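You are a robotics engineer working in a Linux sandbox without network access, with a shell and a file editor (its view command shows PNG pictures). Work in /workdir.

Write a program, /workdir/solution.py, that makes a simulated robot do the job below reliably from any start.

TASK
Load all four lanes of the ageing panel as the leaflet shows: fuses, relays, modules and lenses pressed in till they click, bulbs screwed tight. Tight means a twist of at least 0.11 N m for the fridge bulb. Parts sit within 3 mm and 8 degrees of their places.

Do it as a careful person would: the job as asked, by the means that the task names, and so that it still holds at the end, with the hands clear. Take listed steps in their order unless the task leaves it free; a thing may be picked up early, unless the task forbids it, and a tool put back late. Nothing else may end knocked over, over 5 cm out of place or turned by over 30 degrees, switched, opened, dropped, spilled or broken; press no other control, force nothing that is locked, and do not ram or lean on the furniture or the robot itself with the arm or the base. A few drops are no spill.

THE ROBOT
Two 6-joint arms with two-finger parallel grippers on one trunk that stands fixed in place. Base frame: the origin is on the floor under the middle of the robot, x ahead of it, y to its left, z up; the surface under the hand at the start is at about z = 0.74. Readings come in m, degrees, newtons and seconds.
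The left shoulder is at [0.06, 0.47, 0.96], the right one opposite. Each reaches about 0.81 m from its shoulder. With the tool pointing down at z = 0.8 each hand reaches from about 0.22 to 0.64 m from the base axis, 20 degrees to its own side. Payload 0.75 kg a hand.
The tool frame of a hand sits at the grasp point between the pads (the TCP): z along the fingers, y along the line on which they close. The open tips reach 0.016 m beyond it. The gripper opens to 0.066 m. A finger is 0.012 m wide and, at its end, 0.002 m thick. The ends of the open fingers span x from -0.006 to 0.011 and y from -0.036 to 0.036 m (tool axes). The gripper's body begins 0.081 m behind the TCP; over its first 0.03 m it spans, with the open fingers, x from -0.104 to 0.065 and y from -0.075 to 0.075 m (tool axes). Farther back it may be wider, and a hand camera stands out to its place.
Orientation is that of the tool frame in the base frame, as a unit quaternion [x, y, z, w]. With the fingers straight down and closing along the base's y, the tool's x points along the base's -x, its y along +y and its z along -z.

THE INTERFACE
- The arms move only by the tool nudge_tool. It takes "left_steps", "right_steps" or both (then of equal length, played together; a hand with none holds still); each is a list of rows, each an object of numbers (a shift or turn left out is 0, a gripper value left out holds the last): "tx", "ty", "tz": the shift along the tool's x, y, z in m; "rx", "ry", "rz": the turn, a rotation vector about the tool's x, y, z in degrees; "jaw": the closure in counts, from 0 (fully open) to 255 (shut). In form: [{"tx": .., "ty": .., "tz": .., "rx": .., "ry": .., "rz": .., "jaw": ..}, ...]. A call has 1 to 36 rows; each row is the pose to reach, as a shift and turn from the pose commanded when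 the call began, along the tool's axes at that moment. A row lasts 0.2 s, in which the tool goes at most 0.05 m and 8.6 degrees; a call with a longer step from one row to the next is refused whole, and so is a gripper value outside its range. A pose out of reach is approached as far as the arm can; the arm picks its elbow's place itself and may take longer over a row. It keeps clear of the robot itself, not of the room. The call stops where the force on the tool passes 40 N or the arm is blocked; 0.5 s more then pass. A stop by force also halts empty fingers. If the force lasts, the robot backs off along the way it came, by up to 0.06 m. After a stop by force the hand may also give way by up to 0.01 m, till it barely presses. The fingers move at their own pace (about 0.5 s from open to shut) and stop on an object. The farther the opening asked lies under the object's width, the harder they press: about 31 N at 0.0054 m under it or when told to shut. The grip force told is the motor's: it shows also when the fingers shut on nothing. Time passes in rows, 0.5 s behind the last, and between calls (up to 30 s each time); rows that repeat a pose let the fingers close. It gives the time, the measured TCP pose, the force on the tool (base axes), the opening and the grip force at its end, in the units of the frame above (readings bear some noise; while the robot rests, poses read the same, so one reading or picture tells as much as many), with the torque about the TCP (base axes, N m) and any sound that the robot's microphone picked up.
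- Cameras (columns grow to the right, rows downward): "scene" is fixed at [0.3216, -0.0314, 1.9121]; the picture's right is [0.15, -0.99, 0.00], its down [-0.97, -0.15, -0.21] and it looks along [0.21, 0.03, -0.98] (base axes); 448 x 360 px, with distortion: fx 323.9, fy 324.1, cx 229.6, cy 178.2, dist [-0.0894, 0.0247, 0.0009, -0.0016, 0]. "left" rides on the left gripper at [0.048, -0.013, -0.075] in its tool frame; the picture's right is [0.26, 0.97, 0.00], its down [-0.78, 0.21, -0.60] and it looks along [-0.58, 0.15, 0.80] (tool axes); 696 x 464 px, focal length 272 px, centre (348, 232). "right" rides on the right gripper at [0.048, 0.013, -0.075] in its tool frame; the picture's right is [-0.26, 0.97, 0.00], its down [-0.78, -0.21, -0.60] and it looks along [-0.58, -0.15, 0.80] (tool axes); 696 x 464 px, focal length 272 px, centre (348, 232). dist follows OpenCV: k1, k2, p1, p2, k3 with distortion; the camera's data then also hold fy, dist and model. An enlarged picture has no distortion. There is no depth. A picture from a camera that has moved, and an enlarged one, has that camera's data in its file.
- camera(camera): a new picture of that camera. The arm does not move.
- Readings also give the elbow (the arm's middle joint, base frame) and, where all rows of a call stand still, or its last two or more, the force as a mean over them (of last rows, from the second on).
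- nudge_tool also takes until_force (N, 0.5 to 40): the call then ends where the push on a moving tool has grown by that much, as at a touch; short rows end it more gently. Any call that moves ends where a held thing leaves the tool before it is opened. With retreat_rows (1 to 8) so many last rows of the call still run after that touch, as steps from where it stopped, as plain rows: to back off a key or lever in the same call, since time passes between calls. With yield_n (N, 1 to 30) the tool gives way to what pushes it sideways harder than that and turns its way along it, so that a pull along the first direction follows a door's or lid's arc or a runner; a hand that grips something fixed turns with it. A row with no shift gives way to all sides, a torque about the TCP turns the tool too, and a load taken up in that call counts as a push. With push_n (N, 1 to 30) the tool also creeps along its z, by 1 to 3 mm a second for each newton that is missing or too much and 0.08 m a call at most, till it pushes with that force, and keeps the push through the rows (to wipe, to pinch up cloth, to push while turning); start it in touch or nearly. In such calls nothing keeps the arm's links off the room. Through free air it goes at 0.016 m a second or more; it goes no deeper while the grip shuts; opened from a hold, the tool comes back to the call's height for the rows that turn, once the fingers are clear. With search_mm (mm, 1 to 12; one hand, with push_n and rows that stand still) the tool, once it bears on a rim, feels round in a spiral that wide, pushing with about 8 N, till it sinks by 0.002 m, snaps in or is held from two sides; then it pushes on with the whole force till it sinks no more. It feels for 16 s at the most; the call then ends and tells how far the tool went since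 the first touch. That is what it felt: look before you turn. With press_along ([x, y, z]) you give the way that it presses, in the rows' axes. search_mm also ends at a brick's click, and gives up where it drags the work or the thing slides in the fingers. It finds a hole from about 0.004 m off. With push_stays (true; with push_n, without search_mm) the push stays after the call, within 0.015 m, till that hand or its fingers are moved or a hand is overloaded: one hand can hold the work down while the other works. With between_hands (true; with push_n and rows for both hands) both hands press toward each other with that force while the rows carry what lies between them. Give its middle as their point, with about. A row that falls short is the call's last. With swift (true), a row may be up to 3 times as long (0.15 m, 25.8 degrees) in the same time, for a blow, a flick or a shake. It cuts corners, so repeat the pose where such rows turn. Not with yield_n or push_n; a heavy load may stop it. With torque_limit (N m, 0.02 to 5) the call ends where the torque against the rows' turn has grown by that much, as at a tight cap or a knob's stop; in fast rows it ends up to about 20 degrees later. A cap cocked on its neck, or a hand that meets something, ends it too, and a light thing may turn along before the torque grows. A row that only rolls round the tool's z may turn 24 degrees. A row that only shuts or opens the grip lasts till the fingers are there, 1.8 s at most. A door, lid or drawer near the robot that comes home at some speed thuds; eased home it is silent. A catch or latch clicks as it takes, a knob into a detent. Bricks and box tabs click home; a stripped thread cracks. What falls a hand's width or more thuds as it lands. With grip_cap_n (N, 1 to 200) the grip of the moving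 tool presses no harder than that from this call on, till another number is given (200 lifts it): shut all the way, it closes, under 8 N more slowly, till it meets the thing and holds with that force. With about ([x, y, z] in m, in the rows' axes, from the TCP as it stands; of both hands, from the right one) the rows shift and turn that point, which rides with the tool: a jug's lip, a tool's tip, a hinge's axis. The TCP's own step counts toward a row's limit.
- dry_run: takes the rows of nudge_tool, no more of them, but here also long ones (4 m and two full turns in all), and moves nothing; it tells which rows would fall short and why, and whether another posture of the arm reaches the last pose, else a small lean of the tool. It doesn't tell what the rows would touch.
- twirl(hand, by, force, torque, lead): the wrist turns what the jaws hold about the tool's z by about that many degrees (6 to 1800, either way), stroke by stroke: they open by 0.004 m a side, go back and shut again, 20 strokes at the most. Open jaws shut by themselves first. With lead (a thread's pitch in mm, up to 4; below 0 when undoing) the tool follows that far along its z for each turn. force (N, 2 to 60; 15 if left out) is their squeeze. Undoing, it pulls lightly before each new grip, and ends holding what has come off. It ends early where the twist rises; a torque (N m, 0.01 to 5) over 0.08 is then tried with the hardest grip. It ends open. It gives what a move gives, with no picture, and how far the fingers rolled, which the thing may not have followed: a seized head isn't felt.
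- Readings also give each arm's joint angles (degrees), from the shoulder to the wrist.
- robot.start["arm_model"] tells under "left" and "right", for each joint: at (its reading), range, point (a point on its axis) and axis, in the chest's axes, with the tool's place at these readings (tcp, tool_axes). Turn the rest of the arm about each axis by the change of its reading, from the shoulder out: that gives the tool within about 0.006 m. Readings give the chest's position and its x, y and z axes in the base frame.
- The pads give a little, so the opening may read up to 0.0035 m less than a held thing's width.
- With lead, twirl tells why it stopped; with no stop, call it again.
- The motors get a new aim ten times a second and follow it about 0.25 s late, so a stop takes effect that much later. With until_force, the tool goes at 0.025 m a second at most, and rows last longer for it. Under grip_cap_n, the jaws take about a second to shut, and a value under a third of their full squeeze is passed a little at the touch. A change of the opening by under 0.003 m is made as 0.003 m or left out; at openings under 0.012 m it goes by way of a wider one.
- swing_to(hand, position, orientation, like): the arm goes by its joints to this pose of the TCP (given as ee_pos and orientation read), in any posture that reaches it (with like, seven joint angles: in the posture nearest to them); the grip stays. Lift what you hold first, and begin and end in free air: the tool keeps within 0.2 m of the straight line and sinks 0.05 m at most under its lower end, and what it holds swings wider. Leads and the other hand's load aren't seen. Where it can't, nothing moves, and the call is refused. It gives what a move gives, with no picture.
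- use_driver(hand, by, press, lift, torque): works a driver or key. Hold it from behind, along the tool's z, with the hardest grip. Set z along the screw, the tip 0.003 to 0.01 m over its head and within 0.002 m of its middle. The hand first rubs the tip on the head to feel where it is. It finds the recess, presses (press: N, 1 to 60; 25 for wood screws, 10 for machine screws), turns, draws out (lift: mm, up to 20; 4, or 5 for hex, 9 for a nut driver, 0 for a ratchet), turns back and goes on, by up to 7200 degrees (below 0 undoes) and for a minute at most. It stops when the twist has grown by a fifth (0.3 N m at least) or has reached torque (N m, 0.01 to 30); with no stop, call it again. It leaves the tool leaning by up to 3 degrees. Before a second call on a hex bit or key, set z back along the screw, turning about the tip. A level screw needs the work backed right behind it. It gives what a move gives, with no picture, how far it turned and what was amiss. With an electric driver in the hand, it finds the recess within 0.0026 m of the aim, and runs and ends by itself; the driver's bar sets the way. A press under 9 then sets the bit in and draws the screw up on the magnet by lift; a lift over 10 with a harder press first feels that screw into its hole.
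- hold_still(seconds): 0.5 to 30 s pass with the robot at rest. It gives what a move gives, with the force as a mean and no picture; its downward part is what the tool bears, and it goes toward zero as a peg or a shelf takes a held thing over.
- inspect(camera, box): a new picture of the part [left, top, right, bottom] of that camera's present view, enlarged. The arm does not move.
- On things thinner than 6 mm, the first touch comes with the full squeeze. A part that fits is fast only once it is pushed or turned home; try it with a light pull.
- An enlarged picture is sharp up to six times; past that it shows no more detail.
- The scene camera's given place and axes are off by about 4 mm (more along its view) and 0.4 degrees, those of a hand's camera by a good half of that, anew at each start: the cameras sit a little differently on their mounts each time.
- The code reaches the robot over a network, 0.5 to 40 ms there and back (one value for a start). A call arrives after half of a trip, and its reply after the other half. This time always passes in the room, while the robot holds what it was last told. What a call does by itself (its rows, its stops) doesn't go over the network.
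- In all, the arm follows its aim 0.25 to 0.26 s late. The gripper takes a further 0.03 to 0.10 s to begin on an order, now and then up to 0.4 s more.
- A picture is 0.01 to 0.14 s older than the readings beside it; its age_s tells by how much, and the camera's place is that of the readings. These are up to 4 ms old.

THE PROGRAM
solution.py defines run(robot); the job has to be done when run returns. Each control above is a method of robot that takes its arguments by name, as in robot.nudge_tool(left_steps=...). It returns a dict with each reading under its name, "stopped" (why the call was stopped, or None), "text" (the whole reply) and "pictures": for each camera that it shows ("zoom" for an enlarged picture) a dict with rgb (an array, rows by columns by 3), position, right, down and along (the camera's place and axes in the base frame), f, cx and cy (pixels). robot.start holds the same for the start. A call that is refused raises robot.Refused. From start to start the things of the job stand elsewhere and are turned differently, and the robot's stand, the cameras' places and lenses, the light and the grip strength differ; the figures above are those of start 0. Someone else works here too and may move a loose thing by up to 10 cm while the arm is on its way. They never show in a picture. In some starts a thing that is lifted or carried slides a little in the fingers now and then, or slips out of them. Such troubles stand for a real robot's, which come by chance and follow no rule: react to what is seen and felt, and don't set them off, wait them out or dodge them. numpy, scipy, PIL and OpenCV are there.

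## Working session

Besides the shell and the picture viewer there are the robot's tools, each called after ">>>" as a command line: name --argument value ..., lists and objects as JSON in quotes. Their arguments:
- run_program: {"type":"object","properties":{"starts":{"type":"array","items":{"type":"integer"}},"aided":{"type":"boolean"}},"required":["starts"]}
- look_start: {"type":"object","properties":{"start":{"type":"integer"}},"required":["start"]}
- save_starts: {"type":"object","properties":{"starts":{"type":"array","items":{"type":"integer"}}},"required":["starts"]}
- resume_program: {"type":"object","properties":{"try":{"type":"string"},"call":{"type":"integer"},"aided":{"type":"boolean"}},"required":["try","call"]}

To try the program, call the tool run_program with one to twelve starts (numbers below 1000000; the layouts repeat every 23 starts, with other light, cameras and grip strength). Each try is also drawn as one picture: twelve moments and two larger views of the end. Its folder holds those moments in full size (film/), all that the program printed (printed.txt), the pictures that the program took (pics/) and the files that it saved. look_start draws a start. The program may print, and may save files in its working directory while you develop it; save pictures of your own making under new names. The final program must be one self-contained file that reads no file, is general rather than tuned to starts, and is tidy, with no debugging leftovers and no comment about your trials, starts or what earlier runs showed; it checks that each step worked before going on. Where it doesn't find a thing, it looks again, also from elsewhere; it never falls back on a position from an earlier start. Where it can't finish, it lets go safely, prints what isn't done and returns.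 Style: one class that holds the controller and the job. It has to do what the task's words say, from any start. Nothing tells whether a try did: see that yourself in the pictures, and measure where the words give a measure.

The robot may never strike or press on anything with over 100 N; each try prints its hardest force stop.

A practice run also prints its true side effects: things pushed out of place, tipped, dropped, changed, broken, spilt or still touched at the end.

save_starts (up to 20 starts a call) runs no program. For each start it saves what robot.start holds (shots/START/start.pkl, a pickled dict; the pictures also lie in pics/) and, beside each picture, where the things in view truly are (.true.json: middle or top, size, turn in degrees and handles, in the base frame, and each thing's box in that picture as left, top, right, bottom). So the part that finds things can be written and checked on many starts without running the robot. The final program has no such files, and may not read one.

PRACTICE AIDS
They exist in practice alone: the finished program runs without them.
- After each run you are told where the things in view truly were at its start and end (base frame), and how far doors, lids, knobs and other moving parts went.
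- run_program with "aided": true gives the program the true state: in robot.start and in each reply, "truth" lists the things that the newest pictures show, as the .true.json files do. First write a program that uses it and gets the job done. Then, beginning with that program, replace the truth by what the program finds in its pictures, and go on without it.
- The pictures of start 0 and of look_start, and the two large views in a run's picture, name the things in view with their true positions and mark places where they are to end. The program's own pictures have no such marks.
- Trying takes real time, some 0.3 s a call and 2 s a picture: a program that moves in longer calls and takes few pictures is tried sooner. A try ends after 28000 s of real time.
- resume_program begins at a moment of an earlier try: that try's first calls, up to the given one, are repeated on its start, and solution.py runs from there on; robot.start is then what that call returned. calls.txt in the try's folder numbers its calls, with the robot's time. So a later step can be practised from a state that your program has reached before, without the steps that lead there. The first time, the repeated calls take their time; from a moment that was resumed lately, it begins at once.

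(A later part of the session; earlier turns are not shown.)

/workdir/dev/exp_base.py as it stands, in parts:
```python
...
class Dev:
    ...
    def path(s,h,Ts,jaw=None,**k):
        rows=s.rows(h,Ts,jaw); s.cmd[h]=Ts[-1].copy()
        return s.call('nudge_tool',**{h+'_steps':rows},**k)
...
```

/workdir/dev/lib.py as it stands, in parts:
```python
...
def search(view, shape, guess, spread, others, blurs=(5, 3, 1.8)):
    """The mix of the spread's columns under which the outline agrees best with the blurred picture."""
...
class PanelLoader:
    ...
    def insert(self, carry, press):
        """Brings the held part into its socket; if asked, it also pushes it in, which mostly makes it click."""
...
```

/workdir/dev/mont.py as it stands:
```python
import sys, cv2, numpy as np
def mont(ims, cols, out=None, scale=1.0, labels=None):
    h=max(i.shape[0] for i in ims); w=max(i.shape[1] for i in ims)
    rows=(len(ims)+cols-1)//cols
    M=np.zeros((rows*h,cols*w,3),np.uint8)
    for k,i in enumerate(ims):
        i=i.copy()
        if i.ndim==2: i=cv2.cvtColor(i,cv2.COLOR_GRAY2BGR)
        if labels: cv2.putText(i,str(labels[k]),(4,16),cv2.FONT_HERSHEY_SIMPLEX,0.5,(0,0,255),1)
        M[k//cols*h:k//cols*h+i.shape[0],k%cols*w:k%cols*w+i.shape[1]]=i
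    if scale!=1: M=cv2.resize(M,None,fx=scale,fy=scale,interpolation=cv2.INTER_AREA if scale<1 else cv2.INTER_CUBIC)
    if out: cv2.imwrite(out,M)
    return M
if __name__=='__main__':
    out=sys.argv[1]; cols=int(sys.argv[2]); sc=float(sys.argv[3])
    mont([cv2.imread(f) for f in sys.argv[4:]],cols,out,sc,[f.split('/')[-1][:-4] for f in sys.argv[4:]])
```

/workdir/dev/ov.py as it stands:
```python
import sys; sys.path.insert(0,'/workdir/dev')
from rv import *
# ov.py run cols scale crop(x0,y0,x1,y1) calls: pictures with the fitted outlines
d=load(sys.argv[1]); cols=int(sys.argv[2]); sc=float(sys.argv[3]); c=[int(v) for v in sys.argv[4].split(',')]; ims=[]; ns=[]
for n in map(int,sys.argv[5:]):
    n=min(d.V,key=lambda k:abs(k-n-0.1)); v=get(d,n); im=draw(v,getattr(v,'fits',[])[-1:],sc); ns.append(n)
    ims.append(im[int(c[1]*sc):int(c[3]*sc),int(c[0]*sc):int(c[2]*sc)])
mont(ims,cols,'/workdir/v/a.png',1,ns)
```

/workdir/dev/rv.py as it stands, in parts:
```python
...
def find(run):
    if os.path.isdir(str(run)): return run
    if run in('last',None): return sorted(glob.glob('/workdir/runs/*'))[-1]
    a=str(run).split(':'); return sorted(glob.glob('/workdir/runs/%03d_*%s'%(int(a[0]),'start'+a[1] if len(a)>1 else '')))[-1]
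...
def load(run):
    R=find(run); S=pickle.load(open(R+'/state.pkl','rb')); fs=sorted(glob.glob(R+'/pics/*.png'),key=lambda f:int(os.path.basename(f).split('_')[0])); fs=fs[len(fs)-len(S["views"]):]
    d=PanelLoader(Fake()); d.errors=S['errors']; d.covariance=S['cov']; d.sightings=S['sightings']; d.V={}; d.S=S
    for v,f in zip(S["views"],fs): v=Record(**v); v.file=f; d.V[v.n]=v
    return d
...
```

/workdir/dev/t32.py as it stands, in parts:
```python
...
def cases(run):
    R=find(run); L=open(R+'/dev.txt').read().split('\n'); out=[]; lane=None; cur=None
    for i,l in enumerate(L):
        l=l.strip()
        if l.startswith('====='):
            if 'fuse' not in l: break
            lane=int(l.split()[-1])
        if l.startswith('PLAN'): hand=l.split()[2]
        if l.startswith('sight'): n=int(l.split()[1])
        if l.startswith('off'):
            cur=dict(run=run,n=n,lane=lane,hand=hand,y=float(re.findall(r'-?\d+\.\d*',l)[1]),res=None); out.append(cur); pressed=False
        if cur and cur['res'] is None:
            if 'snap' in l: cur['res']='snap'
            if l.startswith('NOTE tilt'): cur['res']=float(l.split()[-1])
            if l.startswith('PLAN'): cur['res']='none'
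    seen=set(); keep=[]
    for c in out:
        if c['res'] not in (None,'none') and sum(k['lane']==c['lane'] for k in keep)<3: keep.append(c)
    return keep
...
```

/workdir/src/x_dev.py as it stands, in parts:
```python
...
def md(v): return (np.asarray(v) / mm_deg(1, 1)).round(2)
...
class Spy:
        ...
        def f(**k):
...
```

```bash
cd /workdir; sed -i "s/hand=l.split()\[2\]/hand=(l.split()+[0])[2]/" dev/t32.py; time OMP_NUM_THREADS=1 python3 dev/t32.py
```

```text
3 full share 0.63 -0.6- -0.5- -0.3- -0.3- -0.3- -0.3- -0.2o -0.2- -0.1S -0.1S -0.1S -0.1S 0.2S 0.3- 0.4S 0.4- 0.4S 0.5S 0.5S 0.5- 0.6S 0.6S 0.9o 1.1o 1.4- 1.5S 1.6o 1.9- 2.1- 2.3o 3.3-
3 nobase share 0.61 -0.2- -0.1- -0.1- -0.1- 0.0S 0.1S 0.1S 0.2- 0.2o 0.3S 0.3- 0.4- 0.5S 0.6S 0.7S 0.8S 0.8S 0.8S 0.8S 0.9- 1.0- 1.1- 1.5o 1.5- 1.7o 2.0- 2.2S 2.4o 3.0o 4.5- 5.0-
3 sockets share 0.72 -0.6- -0.6- -0.5- -0.5- -0.5- -0.5o -0.4- -0.4S -0.4S -0.3S -0.3S -0.2- -0.0S 0.1S 0.1- 0.3S 0.3S 0.3- 0.3- 0.3S 0.3S 0.4S 0.8o 0.9o 1.3- 1.3S 1.5o 1.7- 2.0- 2.2o 3.8-
2 full share 0.72 -0.7S -0.7S -0.7S -0.6o -0.4S -0.3S -0.2S -0.1S -0.1S 0.1S 0.2S 0.4S 0.4S 0.4S 0.5S 0.5S 0.7S 0.8+ 0.8S
2 nobase share 0.72 -0.7S -0.7S -0.7o -0.7S -0.4S -0.3S -0.2S -0.1S -0.1S 0.1S 0.2S 0.4S 0.4S 0.5S 0.5S 0.5S 0.7S 0.8S 0.8+
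2 sockets share 0.72 -0.6S -0.6S -0.5S -0.4o -0.2S -0.1S -0.1S 0.0S 0.0S 0.3S 0.3S 0.6S 0.6S 0.6S 0.6S 0.7S 0.9S 0.9+ 0.9S
1 full share 0.72 -0.8- -0.6S -0.4S -0.3S -0.3S -0.2S -0.1S -0.1S -0.1S 0.0S 0.1S 0.2S 0.2S 0.3S 0.3S 0.4S 0.5S 0.6S 0.7S 0.8+
1 nobase share 0.72 -0.8- -0.5S -0.3S -0.3S -0.3S -0.2S -0.1S -0.1S -0.0S 0.0S 0.1S 0.1S 0.2S 0.3S 0.3S 0.5S 0.5S 0.6S 0.6S 0.8+
1 sockets share 0.72 -0.5- -0.3S -0.2S -0.1S -0.1S 0.1S 0.2S 0.2S 0.2S 0.3S 0.4S 0.4S 0.5S 0.5S 0.6S 0.7S 0.9S 0.9S 0.9S 1.0+
0 full share 0.71 -1.2S -0.7S -0.6S -0.5S -0.5S -0.5S -0.4S -0.3S -0.2S -0.1S -0.1S -0.1S 0.0+ 0.1S 0.3S 0.4S 0.4+ 0.4S 0.5S
0 nobase share 0.71 -1.5S -1.0S -0.7S -0.7S -0.7S -0.6S -0.6S -0.5S -0.3S -0.3S -0.3S -0.2S -0.2+ -0.1S 0.1S 0.2S 0.2S 0.2+ 0.3S
0 sockets share 0.78 -1.0S -0.5S -0.5S -0.3S -0.3S -0.3S -0.2S -0.1S -0.0S 0.0S 0.1S 0.1S 0.2+ 0.3S 0.5S 0.5S 0.6S 0.6+ 0.7S
real	0m20.405s
user	0m37.374s
sys	0m1.398s
```

```bash
cd /workdir; cat > dev/t33.py <<'E'
import sys,re; sys.path.insert(0,'/workdir/dev')
from rv import *
runs=['39:%d'%s for s in (6,7,8,9,10,11,12,13,14,15,16,19)]+['37:%d'%s for s in range(6)]
for run in runs:
    L=open(find(run)+'/dev.txt').read().split('\n'); out={}; res={}
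    for l in L:
        l=l.strip()
        if l.startswith('=====') and 'fuse' not in l: break
        if l.startswith('PLAN'): hand=(l.split()+[0])[2]
        if l.startswith('sight') and 'array' in l: sg=[float(x) for x in re.findall(r'-?\d+\.\d*',l)]
        if l.startswith('held') and '[([' in l: ty=float(l.split('[([')[1].split(',')[1])*1e3
        if l.startswith('off'):
            y=float(re.findall(r'-?\d+\.\d*',l)[1]); lane=int(round((5-ty)/70)); out.setdefault((hand[0],lane),[]).append(y-(ty-5+70*lane)); res.setdefault((hand[0],lane),[]).append(sg[2])
    e=pickle.load(open(find(run)+'/state.pkl','rb'))['errors']
    print(run,' '.join('%s%d:%5.1f(%d|%4.1f)'%(*k,np.median(v),len(v),np.median(res[k])) for k,v in sorted(out.items())),'panel',(e[:2]*1e3).round(1),'mount',md(e[36:42]))
E
python3 dev/t33.py
```

```text
39:6 l0: -0.4(7| 0.0) r1: -0.9(6| 0.0) r2: -0.2(2| 0.3) r3:  1.2(1| 0.5) panel [-1.3 -2.9] mount [-1.95  0.33 -1.87  0.08 -0.07  0.11]
39:7 l0: -0.3(4|-0.1) r1: -0.1(3|-0.2) r2: -0.7(1| 0.0) r3:  0.4(17|-0.2) panel [-4.9  2.5] mount [-1.3  -0.37 -0.12  0.32 -0.01  0.18]
39:8 l0: -0.6(4| 0.1) r1:  0.2(1| 0.0) r2: -0.0(2|-0.0) r3:  1.5(5| 0.2) panel [-4.3  0. ] mount [-2.32  1.31  0.87 -0.02 -0.2   0.12]
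39:9 l0: -0.4(4|-0.2) r1: -0.1(1|-0.1) r2: -0.3(1| 0.3) r3:  0.9(1| 0.8) panel [-7.6 -0.3] mount [-0.   -1.05  0.76  0.25 -0.01  0.24]
39:10 l0: -0.6(5| 0.1) r1: -0.2(1| 0.1) r2:  0.3(2| 0.1) r3:  0.2(2| 0.2) panel [-3.5 -1. ] mount [-0.04  2.1  -1.56 -0.11 -0.31  0.05]
39:11 l0: -0.3(5| 0.0) r1: -0.1(1| 0.2) r2: -0.6(1| 0.2) r3:  1.6(5| 0.1) panel [-0.1  3.9] mount [ 0.49 -2.45 -1.72  0.05 -0.16 -0.01]
39:12 l0: -0.5(4| 0.0) r1: -0.3(1| 0.1) r2:  0.0(3| 0.2) r3:  0.8(1| 0.5) panel [-0.9 -3.5] mount [-0.31 -0.13  1.34 -0.01 -0.16 -0.11]
39:13 l0: -0.3(4| 0.1) r1: -0.3(2| 0.0) r2: -0.5(1| 0.1) r3:  3.9(15|-0.2) panel [-6.5 -1.7] mount [-3.07 -0.55  3.63  0.01  0.06 -0.16]
39:14 l0: -0.8(4| 0.0) r1: -0.3(1| 0.1) r2: -0.2(2| 0.3) r3:  0.9(3| 0.3) panel [5.4 2.1] mount [ 0.31  1.    2.82  0.07 -0.25  0.12]
39:15 l0: -0.5(4| 0.1) r1:  0.3(1|-0.0) r2:  0.3(1| 0.2) r3:  0.5(1| 0.2) panel [-6.2 -5.2] mount [-1.7   0.95  4.62  0.18  0.08  0.03]
39:16 l0: -0.4(4| 0.0) r1: -0.3(1|-0.1) r2:  0.0(2|-0.1) r3:  0.9(1|-0.1) panel [-8.  -3.3] mount [-1.26 -0.09  2.61 -0.08 -0.15 -0.05]
39:19 l0: -0.5(4|-0.0) r1: -0.5(1| 0.1) r2: -0.4(1| 0.2) r3:  1.4(1| 0.2) panel [-5.3 -0.9] mount [ 1.36 -1.13 -4.64  0.14 -0.11  0.  ]
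37:0 l0: -0.7(4| 0.1) r1:  0.0(1| 0.1) r2:  0.4(1|-0.2) r3:  0.6(1|-0.6) panel [-2.5 -1.4] mount [ 1.83 -0.47  1.43 -0.01  0.14  0.26]
37:1 l0: -0.3(4| 0.0) r1:  0.4(1| 0.1) r2:  0.4(1| 0.0) r3:  0.4(1|-0.0) panel [-3.8 -6.5] mount [-0.34  0.26  2.34  0.02 -0.31 -0.06]
37:2 l0: -0.4(5|-0.1) r1:  0.1(1| 0.2) r2:  0.0(2| 0.1) r3:  1.3(9|-0.1) panel [2.6 3.5] mount [-3.46  0.87 -1.1   0.21 -0.15 -0.17]
37:3 l0: -0.5(4|-0.0) r1:  0.6(1|-0.0) r2:  0.1(2| 0.1) r3:  0.6(2| 0.0) panel [-2.7 -4.2] mount [ 0.58  1.27  2.1   0.23 -0.09  0.04]
37:4 l0: -0.6(5| 0.0) r1: -0.4(2|-0.0) r2:  0.2(1| 0.1) r3:  1.2(4| 0.0) panel [-0.8 -0.4] mount [-2.15  1.42  1.69 -0.06 -0.14 -0.09]
37:5 l0: -0.3(4|-0.1) r1: -0.7(1| 0.0) r2: -0.1(1| 0.1) r3:  0.1(3|-0.1) panel [-1.   0.8] mount [ 1.38 -0.88  2.14  0.3  -0.27  0.11]
```

```bash
cd /workdir; cat > dev/t34.py <<'E'
import sys,re; sys.path.insert(0,'/workdir/dev')
from rv import *
runs=['39:%d'%s for s in (6,8,9,10,11,12,14,15,16,19)]+['37:%d'%s for s in range(6)]
T={}
for run in runs:
    L=open(find(run)+'/dev.txt').read().split('\n'); seq=None
    for l in L:
        l=l.strip()
        if l.startswith('=====') and 'fuse' not in l: break
        if l.startswith('PLAN') and 'none' not in l: key=(l.split()[2],re.search(r' to (\w+)',l).group(1)); seq=[]
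        if l.startswith('held') and seq is not None: seq.append(float(re.findall(r'-?\d+\.\d*',l)[3]))
        if l.startswith('off') and seq is not None:
            T.setdefault(key,[]).append((seq[0],seq[1],sum(seq[2:]))); seq=None
for k,v in sorted(T.items()): print(k,np.mean(v,0).round(2),np.std(v,0).round(2))
E
python3 dev/t34.py; python3 dev/ov.py 39:11 3 4 270,110,390,240 86 88 94 190 196 238 2>&1 | tail -3
```

```text
('left', '0') [-0.08 -0.27 -0.12] [0.1  0.28 0.2 ]
('right', '1') [ 0.09  0.24 -0.11] [0.54 0.47 0.43]
('right', '2') [-0.33  0.33 -0.17] [0.75 0.51 0.39]
('right', '3') [-0.03  0.21  0.42] [0.5  0.37 0.29]
```

View /workdir/v/a.png

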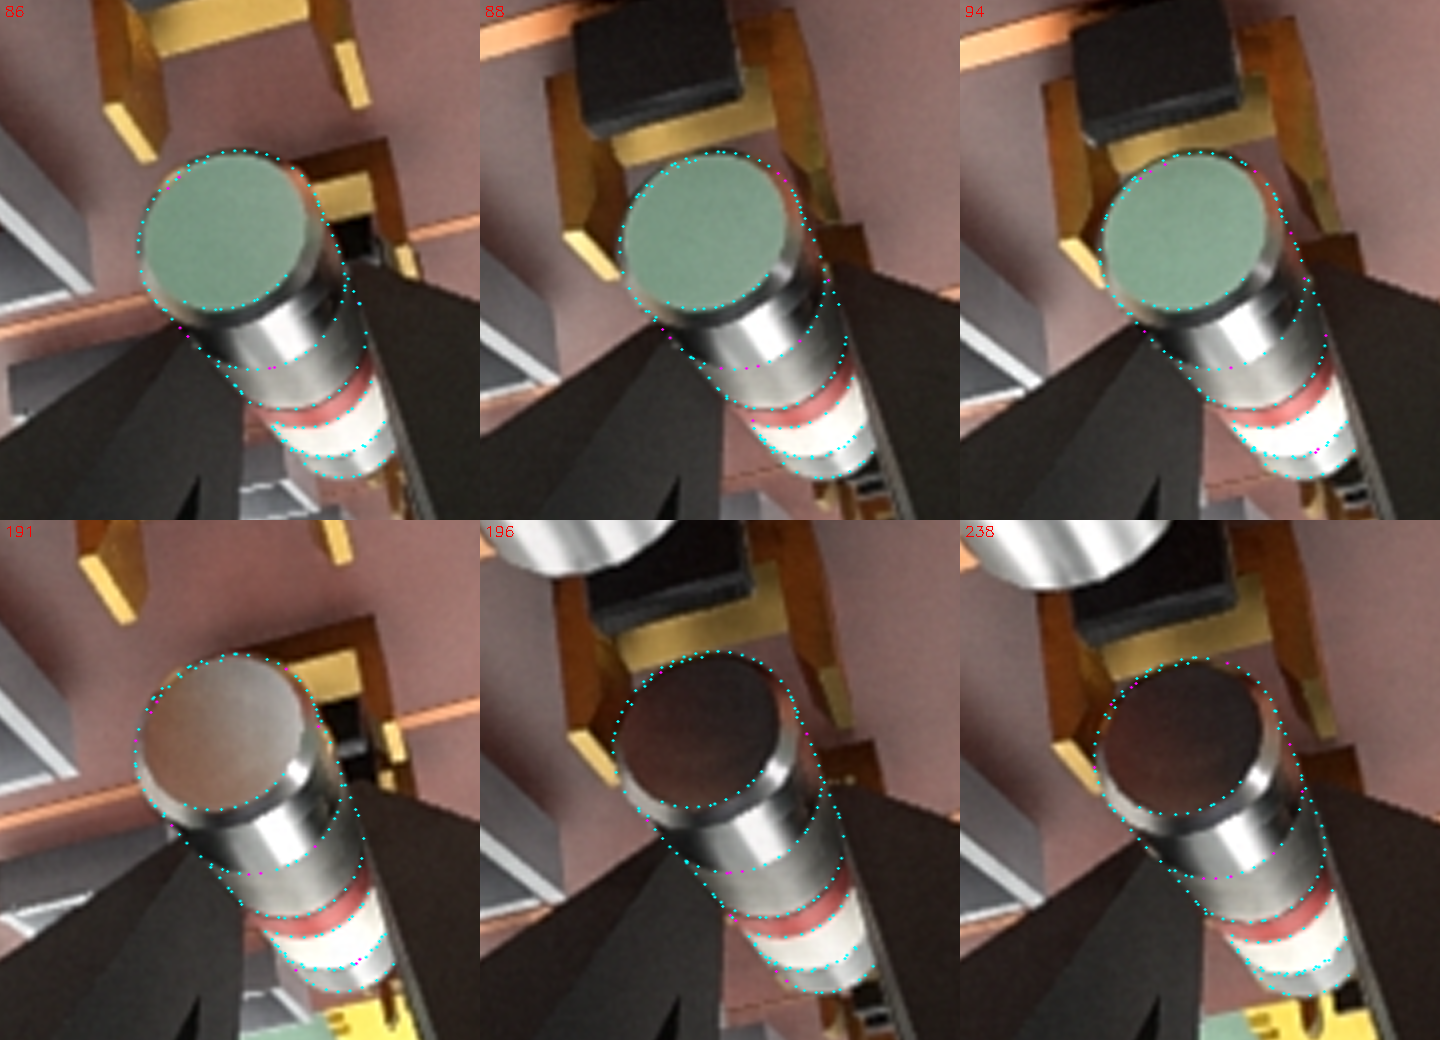

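```bash
cd /workdir; ls; wc -l src/*.py; cat mk.sh; cat dev/full.py; ls runs 2>/dev/null | tail -5
```

```text
__pycache__
dev
mk.sh
pics
runs
shots
solution.py
src
start0
v
  142 src/a_geo.py
  254 src/b_vis.py
  287 src/c_parts.py
  343 src/d_core.py
  490 src/e_job.py
   75 src/x_dev.py
 1591 total
#!/bin/sh
cd /workdir; cat src/a_geo.py src/b_vis.py $(ls src/c_*.py 2>/dev/null) src/d_core.py $(ls src/e_*.py 2>/dev/null) src/x_dev.py > dev/lib.py; cat dev/lib.py "$@" > solution.py; python3 -m py_compile solution.py
def go(d):
    d.load()
039_start19
039_start6
039_start7
039_start8
039_start9
```

```bash
cd /workdir; cat src/a_geo.py src/b_vis.py
```

```text
"""Loads the four lanes of the ageing panel: fuses, relays, modules, lenses and bulbs."""
from types import SimpleNamespace as Record

import cv2
import numpy as np
from scipy.spatial import ConvexHull
from scipy.spatial.transform import Rotation

MM = 1e-3
DEG = np.pi / 180
UP = np.array([0.0, 0.0, 1.0])
TABLE_Z = 0.74


# ---------------------------------------------------------------- poses

def rx(a):
    c, s = np.cos(a), np.sin(a)
    return np.array([[1, 0, 0], [0, c, -s], [0, s, c]])


def ry(a):
    c, s = np.cos(a), np.sin(a)
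    return np.array([[c, 0, s], [0, 1, 0], [-s, 0, c]])


def rz(a):
    c, s = np.cos(a), np.sin(a)
    return np.array([[c, -s, 0], [s, c, 0], [0, 0, 1]])


def rotm(v):
    return Rotation.from_rotvec(v).as_matrix()


def rotvec(R):
    return Rotation.from_matrix(R).as_rotvec()


def pose(R=np.eye(3), p=(0, 0, 0)):
    T = np.eye(4)
    T[:3, :3], T[:3, 3] = R, p
    return T


def inv(T):
    return pose(T[:3, :3].T, -T[:3, :3].T @ T[:3, 3])


def apply(T, points):
    return np.asarray(points) @ T[:3, :3].T + T[:3, 3]


def shifted(T, shift):
    return pose(T[:3, :3], T[:3, 3] + shift)


def exp6(d):
    return pose(rotm(d[3:]), d[:3])


def log6(T):
    return np.r_[T[:3, 3], rotvec(T[:3, :3])]


def adjoint(T):
    R = T[:3, :3]
    return np.block([[R, np.cross(T[:3, 3], R.T).T], [np.zeros((3, 3)), R]])


def between(A, B, step, turn):
    """Poses from A (left out) to B, at most so far and so much turned from one to the next."""
    shift, spin = B[:3, 3] - A[:3, 3], rotvec(B[:3, :3] @ A[:3, :3].T)
    n = int(max(np.linalg.norm(shift) / step, np.linalg.norm(spin) / turn)) + 1
    return [pose(rotm(spin * t) @ A[:3, :3], A[:3, 3] + shift * t) for t in np.arange(1, n + 1) / n]


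def mm_deg(shift, turn):
    return np.r_[np.broadcast_to(shift, 3) * MM, np.broadcast_to(turn, 3) * DEG]


def tool(p, yaw=0.0, lean=0.0):
    """A hand's pose: fingers down, leaning ahead by so many degrees, then turned about the vertical."""
    return pose(rz(yaw * DEG) @ ry(-lean * DEG) @ np.diag([-1.0, 1, -1]), p)


# ---------------------------------------------------------------- arms

SIDE = {"left": -1.0, "right": 1.0}
SHOULDER = {hand: np.array([0.06, -0.47 * side, 0.96]) for hand, side in SIDE.items()}
UPPER_ARM, CRANK, FOREARM, HAND = np.hypot(0.3, 0.05955), np.arctan2(0.05955, 0.3), 0.3, 0.1997
JOINT_LOW = np.array([-175, -104, 2, -175, -105, -175]) * DEG
JOINT_HIGH = np.array([175, 70, 178, 175, 126, 175]) * DEG
FRICTION = np.array([0.12, 0.85, 0.42, 0.22, 0.22, 0.2]) * DEG
STIFFNESS = np.array([70.0, 265, 270, 25, 100, 10])
MOUNT = {"left": exp6([0.048, -0.013, -0.0753, -0.544, -0.417, 1.264]),
         "right": exp6([0.048, 0.013, -0.0753, -0.449, -0.5815, 1.7595])}
JAW_SPAN = 0.0661


def chain(hand, q):
    """The tool's pose at these joint angles, with each joint's axis and a point on it."""
    side, shoulder = SIDE[hand], SHOULDER[hand]
    waist = rz(side * q[0])
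    elbow = shoulder + UPPER_ARM * (waist @ ry(q[1] + CRANK))[:, 2]
    forearm = waist @ ry(q[1] + q[2]) @ rz(side * q[3])
    wrist = elbow + FOREARM * forearm[:, 2]
    R = forearm @ ry(q[4]) @ rz(side * q[5])
    axes = [side * UP, waist[:, 1], waist[:, 1], side * forearm[:, 2], forearm[:, 1], side * R[:, 2]]
    return pose(R, wrist + HAND * R[:, 2]), np.array(axes), np.array([shoulder, shoulder, elbow, wrist, wrist, wrist])


def fk(hand, q):
    return chain(hand, q)[0]


def jacobian(hand, q, point):
    """How a point that rides with the tool shifts, and how the tool turns, with each joint."""
    _, axes, origins = chain(hand, q)
    return np.vstack([np.cross(axes, point - origins).T, axes.T])


def ik(hand, T):
    """Joint angles for a pose of the tool, elbow up; None beyond the arm's length."""
    side = SIDE[hand]
    d = T[:3, 3] - HAND * T[:3, 2] - SHOULDER[hand]
    cos = (d @ d - UPPER_ARM ** 2 - FOREARM ** 2) / (2 * UPPER_ARM * FOREARM)
    if abs(cos) > 1:
        return None
    bend, bearing = np.arccos(cos), np.arctan2(d[1], d[0])
    lift = np.arctan2(np.hypot(d[0], d[1]), d[2]) - np.arctan2(FOREARM * np.sin(bend), UPPER_ARM + FOREARM * cos)
    M = (rz(bearing) @ ry(lift + bend)).T @ T[:3, :3]
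    return np.array([side * bearing, lift - CRANK, bend + CRANK, side * np.arctan2(M[1, 2], M[0, 2]),
                     np.arccos(np.clip(M[2, 2], -1, 1)), side * np.arctan2(M[2, 1], -M[2, 0])])


def sag(hand, q):
    """How far the joints hang below their aims under the arm's weight."""
    T = fk(hand, q)
    reach = np.linalg.norm((T[:3, 3] - HAND / 2 * T[:3, 2] - SHOULDER[hand])[:2])
    return np.array([0, 1.1 + 3.1 * (reach - 0.5), 0.5, 0, 0, 0]) * DEG


# ---------------------------------------------------------------- shapes, in mm

def solid(corners, top, side=None, glossy=False):
    """A convex body from its corners, with the colours that it shows facing up and facing sideways.
    A glossy body mirrors what is near it, so any step of tone counts as its edge."""
    V = np.array(corners, float) * MM
    hull = ConvexHull(V)
    planes, face = np.unique(hull.equations.round(6) + 0.0, axis=0, return_inverse=True)
    edges = [(*np.delete(triangle, k), face[i], face[j]) for i, triangle in enumerate(hull.simplices)
             for k, j in enumerate(hull.neighbors[i]) if i < j and face[i] != face[j]]
    middle = (V.min(0) + V.max(0)) / 2
    return Record(V=V, planes=planes, edges=np.array(edges), middle=middle, glossy=glossy,
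                  radius=np.linalg.norm(V - middle, axis=1).max(), top=np.array(top, float),
                  side=0.68 * np.array(top) if side is None else np.array(side, float))


def model(solids, creases=True):
    """Solids gathered into one thing, with the ends of all edges and the planes that meet there."""
    ends = [np.vstack([s.V[s.edges[:, k]] for s in solids]) for k in (0, 1)]
    faces = [np.vstack([s.planes[s.edges[:, k]] for s in solids]) for k in (2, 3)]
    sharp = creases & ((faces[0][:, :3] * faces[1][:, :3]).sum(1) < 0.8)
    return Record(solids=solids, ends=ends, faces=faces, sharp=sharp, middle=np.array([s.middle for s in solids]),
                  radius=np.array([s.radius for s in solids]),
                  glossy=np.concatenate([[s.glossy] * len(s.edges) for s in solids]))


def box(x, y, z):
    """The corners of a box; a single number for x or y is a half width."""
    x, y = (np.array([-v, v]) if np.isscalar(v) else v for v in (x, y))
    return np.array([(a, b, c) for a in x for b in y for c in np.atleast_1d(z)], float)


def lathe(rings, sides=24):
    a = np.arange(sides) * 2 * np.pi / sides
    return np.vstack([np.c_[r * np.cos(a), r * np.sin(a), np.full(sides, z)] for r, z in rings])


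def wall(outer, thick, height, crown, chamfer, run):
    """A wall across x with a chamfer on its inner side."""
    profile = [(outer, 0), (outer, height), (outer - crown, height), (outer - thick, height - chamfer),
               (outer - thick, 0)]
    return np.array([(x, y, z) for x, z in profile for y in run])


def frame(half_x, half_y, thick, *profile):
    """The four walls of a socket."""
    across = wall(half_x, thick, *profile, (-half_y, half_y))
    along = wall(half_y, thick, *profile, (thick - half_x, half_x - thick))[:, [1, 0, 2]]
    return [across, across * [-1, 1, 1], along, along * [1, -1, 1]]


LANES = (105, 35, -35, -105)
LAMP_X, RELAY_X, FUSE_X, MODULE_X = 77.04, 28.82, -13.12, -65.09


def panel_model():
    """The bare panel, about the middle of the board's top."""
    solids = [solid(box(103.14, 149.85, (-2.64, 0)), (160, 72, 62)),
              solid(np.vstack([box(106.9, 154.75, (-26, -6.4)), box(103.15, 151, -2.64)]),
                    (200, 200, 205), (125, 130, 135))]
    for y in LANES:
        lamp, relay, fuse, module = (np.array([x, y, 0]) for x in (LAMP_X, RELAY_X, FUSE_X, MODULE_X))
        solids += [solid(box(13.86, 21.97, (0, 1.98)) + lamp, (240, 236, 226)),
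                   solid(lathe([(13.54, 1), (13.54, 21.08)]) + lamp, (252, 250, 246), (178, 170, 162)),
                   solid(lathe([(7.12, 20), (7.12, 21.1)]) + lamp, (85, 62, 22), (85, 62, 22)),
                   solid(box((-68.96, 80.75), (y - 31.08, y - 27.92), (-1, 0.05)), (200, 115, 60), (200, 115, 60))]
        solids += [solid(w + relay, (185, 190, 200)) for w in frame(14.54, 17.56, 3.1, 8.9, 1.8, 2.43)]
        solids += [solid(w + module, (250, 245, 228), (195, 180, 155))
                   for w in frame(24.71, 15.72, 2.29, 5.2, 1.63, 1.63)]
        jaw = wall(10.39, 2.92, 13.76, 1.63, 2.8, (14.46, 23.55))
        for end in (1, -1):
            solids += [solid(w * [1, end, 1] + fuse, (205, 160, 60), (125, 55, 18))
                       for w in (jaw, jaw * [-1, 1, 1], box(7.47, (14.46, 23.55), (0, 3.78)))]
            solids.append(solid(box(5.73, (26.42, 29.11), (0, 8.46)) * [1, end, 1] + fuse, (68, 68, 72), (35, 30, 30)))
    return model(solids)


FINGER = [np.array(corners) for corners in (
    [(-0.7, -0.1, 15.2), (-0.7, 0.8, 15.2), (9, 0.4, 16.3), (9, 1.3, 16.3), (-20.8, 5.5, -40.2), (-20.8, 22.5, -40.2),
     (20.4, 8.2, -40.2), (20.4, 25.3, -40.2), (-26.5, 7.1, -55.7), (-26.5, 24.1, -55.7), (23.6, 10.4, -55.7),
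     (23.6, 27.4, -55.7)],
    [(-14, 7.9, -55.7), (-14, 24.9, -55.7), (-14, 9.8, -71.1), (-14, 26.9, -71.1), (20.2, 8.1, -39.1),
     (20.2, 25.1, -39.1), (29.6, 10, -49.3), (29.6, 27, -49.3), (29.6, 11.4, -60.8), (29.6, 28.4, -60.8),
     (14.2, 11.7, -71.1), (14.2, 28.7, -71.1)])]
TIP = np.array([4.2, 0, 15.7]) * MM
TIP_CORNERS = np.array([(-0.7, 0, 15.2), (9, 0, 16.3)]) * MM


def finger_model(opening):
    """Both fingers in the tool's frame."""
    return model([solid((corners + [0, opening / 2 / MM, 0]) * [1, side, 1], (38, 40, 40), (38, 40, 40))
                  for side in (1, -1) for corners in FINGER])


# ---------------------------------------------------------------- laying shapes on pictures

TABLE_COLOUR = np.array([143.0, 174, 154])
TONE_AXES = np.array([[0.2, 0.2, 0.2], [0.7, -0.7, 0], [0.4, 0.4, -0.8]])


def tone(rgb):
    """Lightness and two hues on a log scale, so that light and colour cast only shift them."""
    return (np.log(rgb + 12.0) @ TONE_AXES.T).astype(np.float32)


def project(view, points):
    return points[..., :2] / np.maximum(points[..., 2:], 1e-3) * view.f + view.centre


def rays_of(view, uv):
    return np.c_[(uv - view.centre) / view.f, np.ones(len(uv))]


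def lookup(image, uv):
    flat = uv.reshape(-1, uv.shape[-2], 2).astype(np.float32)
    found = cv2.remap(image, flat, None, cv2.INTER_LINEAR, borderMode=cv2.BORDER_REPLICATE)
    return found.reshape(*uv.shape[:-1], -1)


def cast(view, uv, things):
    """Depth and colour at these pixels of things given as (model, pose in the camera's frame)."""
    rays = rays_of(view, uv)
    unit = rays / np.linalg.norm(rays, axis=1)[:, None]
    depth, colour = np.full(len(rays), np.inf), np.tile(TABLE_COLOUR, (len(rays), 1))
    for shape, T in things:
        R, eye, middles = T[:3, :3], inv(T)[:3, 3], apply(T, shape.middle)
        outside = (middles ** 2).sum(1) - shape.radius ** 2
        near = middles @ unit.T > np.where(outside > 0, np.sqrt(np.abs(outside)), -np.inf)[:, None]
        for i in np.flatnonzero(near.any(1)):
            body, k = shape.solids[i], np.flatnonzero(near[i])
            normals = body.planes[:, :3] @ R.T
            slope = rays[k] @ normals.T
            slope[np.abs(slope) < 1e-12] = 1e-12
            t = -(body.planes[:, :3] @ eye + body.planes[:, 3]) / slope
            entries = np.where(slope < 0, t, -np.inf)
            face, entry = entries.argmax(1), entries.max(1)
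            hit = (entry < np.where(slope > 0, t, np.inf).min(1)) & (entry > 0) & (entry < depth[k])
            depth[k[hit]] = entry[hit]
            upward = np.clip(normals[face[hit]] @ view.T[2, :3], 0, 1)
            colour[k[hit]] = body.side + upward[:, None] * (body.top - body.side)
    return depth, colour


def outline(view, shape, T, others, spacing=3.0, gap=1.3, most=900):
    """Points on a model's visible edges, with the step of tone to be expected across each."""
    eye = np.r_[inv(T)[:3, 3], 1]
    front = [planes @ eye > 0 for planes in shape.faces]
    shown = (front[0] != front[1]) | (front[0] & shape.sharp)
    A, B = (apply(T, end[shown]) for end in shape.ends)
    rough = np.linalg.norm(A - B, axis=1) / np.maximum((A[:, 2] + B[:, 2]) / 2, 0.05) * view.f
    exact = np.linalg.norm(project(view, A) - project(view, B), axis=1)
    length = np.minimum(np.where(np.minimum(A[:, 2], B[:, 2]) > 0.02, exact, rough), 3000)
    stops = np.cumsum(length)
    at = np.arange(spacing / 2, stops[-1], spacing)
    k = np.searchsorted(stops, at)
    P = B[k] + ((stops[k] - at) / length[k])[:, None] * (A - B)[k]
    uv = project(view, P)
    keep = np.flatnonzero((P[:, 2] > 0.02) & ((uv > 3) & (uv < view.size - 4)).all(1))
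    keep = keep[::1 + len(keep) // (4 * most)]
    k, P, uv = k[keep], P[keep], uv[keep]
    normal = (project(view, P + 1e-3 * (B - A)[k]) - uv)[:, ::-1] * [1, -1]
    normal /= np.linalg.norm(normal, axis=1)[:, None] + 1e-12
    depth, colour = cast(view, np.vstack([uv, uv + gap * normal, uv - gap * normal]), [(shape, T), *others])
    _, plus, minus = tone(colour).reshape(3, -1, 3)
    size = np.linalg.norm(plus - minus, axis=1)
    keep = np.flatnonzero((depth[:len(P)] > P[:, 2] - 0.15 * MM) & (size > 0.13))
    if len(keep) > most:
        keep = keep[np.linspace(0, len(keep) - 1, most).astype(int)]
    return Record(P=P[keep], uv=uv[keep], normal=normal[keep], size=size[keep],
                  glossy=shape.glossy[shown][k][keep], step=(plus - minus)[keep] / size[keep, None])


def agreement(seen, edge):
    """How well steps of tone in the picture agree with the expected ones, from 0 to 1."""
    size = np.linalg.norm(seen, axis=-1)
    along = np.maximum((seen * edge.step).sum(-1), 0)
    cos = along / (size + 1e-6)
    return np.where(edge.glossy, size / (size + 0.1), cos * cos * along / (along + 0.05 + 0.15 * edge.size))


def edge_marks(view, edge, reach):
    """For each point of an outline the likeliest offsets of its edge in the picture, and their weights."""
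    offsets = np.arange(-reach - 2, reach + 3.0)
    line, tangent = edge.uv + offsets[:, None, None] * edge.normal, edge.normal[:, ::-1] * [1, -1]
    rgb = sum(lookup(view.rgb, line + k * tangent) for k in (-1.2, 0, 1.2)) / 3
    tones, slope = tone(rgb), np.linalg.norm(rgb[2:] - rgb[:-2], axis=-1)
    before, here, after = slope[:-2], slope[1:-1], slope[2:]
    weight = agreement(tones[4:] - tones[:-4], edge) * ((here > before) & (here >= after))
    weight *= np.clip(here / (0.03 * rgb[2:-2].mean(-1) + 2) - 1, 0, 1)
    at = offsets[2:-2, None] + 0.5 * (before - after) / np.minimum(before - 2 * here + after, -1e-6)
    best = np.argsort(-weight, axis=0)[:4]
    return np.take_along_axis(at, best, 0).T, np.take_along_axis(weight, best, 0).T


def edge_jacobian(view, edge):
    """How far each point of an outline moves across its edge as the thing shifts and turns."""
    across = np.c_[edge.normal, -(edge.normal * edge.P[:, :2]).sum(1) / edge.P[:, 2]] * view.f / edge.P[:, 2:]
    return np.c_[across, np.cross(edge.P, across)]


def spread_at(T, shift, turn):
    """Ways in which a pose may be off, by so many mm and degrees along and about the axes of frame T."""
    size = mm_deg(shift, turn)
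    return (adjoint(T) * size)[:, size > 0]


def search(view, shape, guess, spread, others, blurs=(5, 3, 1.8)):
    """The mix of the spread's columns under which the outline agrees best with the blurred picture."""
    rng, n = np.random.default_rng(0), spread.shape[1]
    best, mixes = np.zeros(n), rng.normal(size=(1500, n)) * 1.2
    mixes[0] = 0
    for blur in blurs:
        shift = exp6(spread @ best)
        edge = outline(view, shape, shift @ guess, others, spacing=4, gap=max(1.3, blur / 2), most=260)
        if len(edge.P) < 10:
            break
        image = tone(cv2.GaussianBlur(view.rgb, (0, 0), blur))
        points = apply(inv(shift), edge.P).astype(np.float32)
        J = edge_jacobian(view, edge) @ spread
        scatter = np.linalg.cholesky(np.linalg.inv(J.T @ J / len(J) / (0.5 * blur) ** 2 + 6 * np.eye(n)))
        for _ in range(3):
            moves = (mixes @ spread.T).astype(np.float32)
            uv = project(view, points @ rotm(-moves[:, 3:]).astype(np.float32) + moves[:, None, :3])
            seen = lookup(image, uv + blur * edge.normal) - lookup(image, uv - blur * edge.normal)
            elite = mixes[np.argsort(0.002 * (mixes ** 2).sum(1) - agreement(seen, edge).mean(1))[:24]]
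            best = elite[0]
            one, other = elite[rng.integers(24, size=(2, 400))]
            mixes = np.vstack([elite, elite[(24 * rng.random(400) ** 2).astype(int)]
                               + 0.4 * (one - other) * rng.random((400, 1))
                               + rng.normal(size=(400, n)) @ scatter.T / np.sqrt(n / 2)])
    return best


def fit(view, shape, guess, spread, others=(), wide=True):
    """Lays a model on a picture: its pose in the camera's frame and the share of its edges that were found."""
    n = spread.shape[1]
    mix = search(view, shape, guess, spread, others) if wide else np.zeros(n)
    for reach in (8, 4, 3):
        edge = outline(view, shape, exp6(spread @ mix) @ guess, others)
        if len(edge.P) < 12:
            return Record(T=guess, share=0.0, count=0, info=np.zeros((6, 6)), edge=edge)
        at, weight = edge_marks(view, edge, reach)
        J6 = edge_jacobian(view, edge)
        J, change = J6 @ spread, np.zeros(n)
        for width in np.geomspace(reach / 2, max(0.6, reach / 6), 8):
            w = weight * np.exp(-0.5 * ((at - (J @ change)[:, None]) / width) ** 2)
            w *= min(1.0, 60 / len(J)) / (0.6 * width) ** 2 / (w.sum(1, keepdims=True) + 0.15)
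            change = np.linalg.solve(J.T @ (J * w.sum(1)[:, None]) + np.eye(n), J.T @ (w * at).sum(1) - mix)
        mix = mix + change
    edge.hit = (weight * (np.abs(at - (J @ change)[:, None]) < 1.2)).max(1) > 0.25
    return Record(T=exp6(spread @ mix) @ guess, share=edge.hit.mean(), count=int(edge.hit.sum()),
                  info=J6.T @ (J6 * w.sum(1)[:, None]), edge=edge)
```

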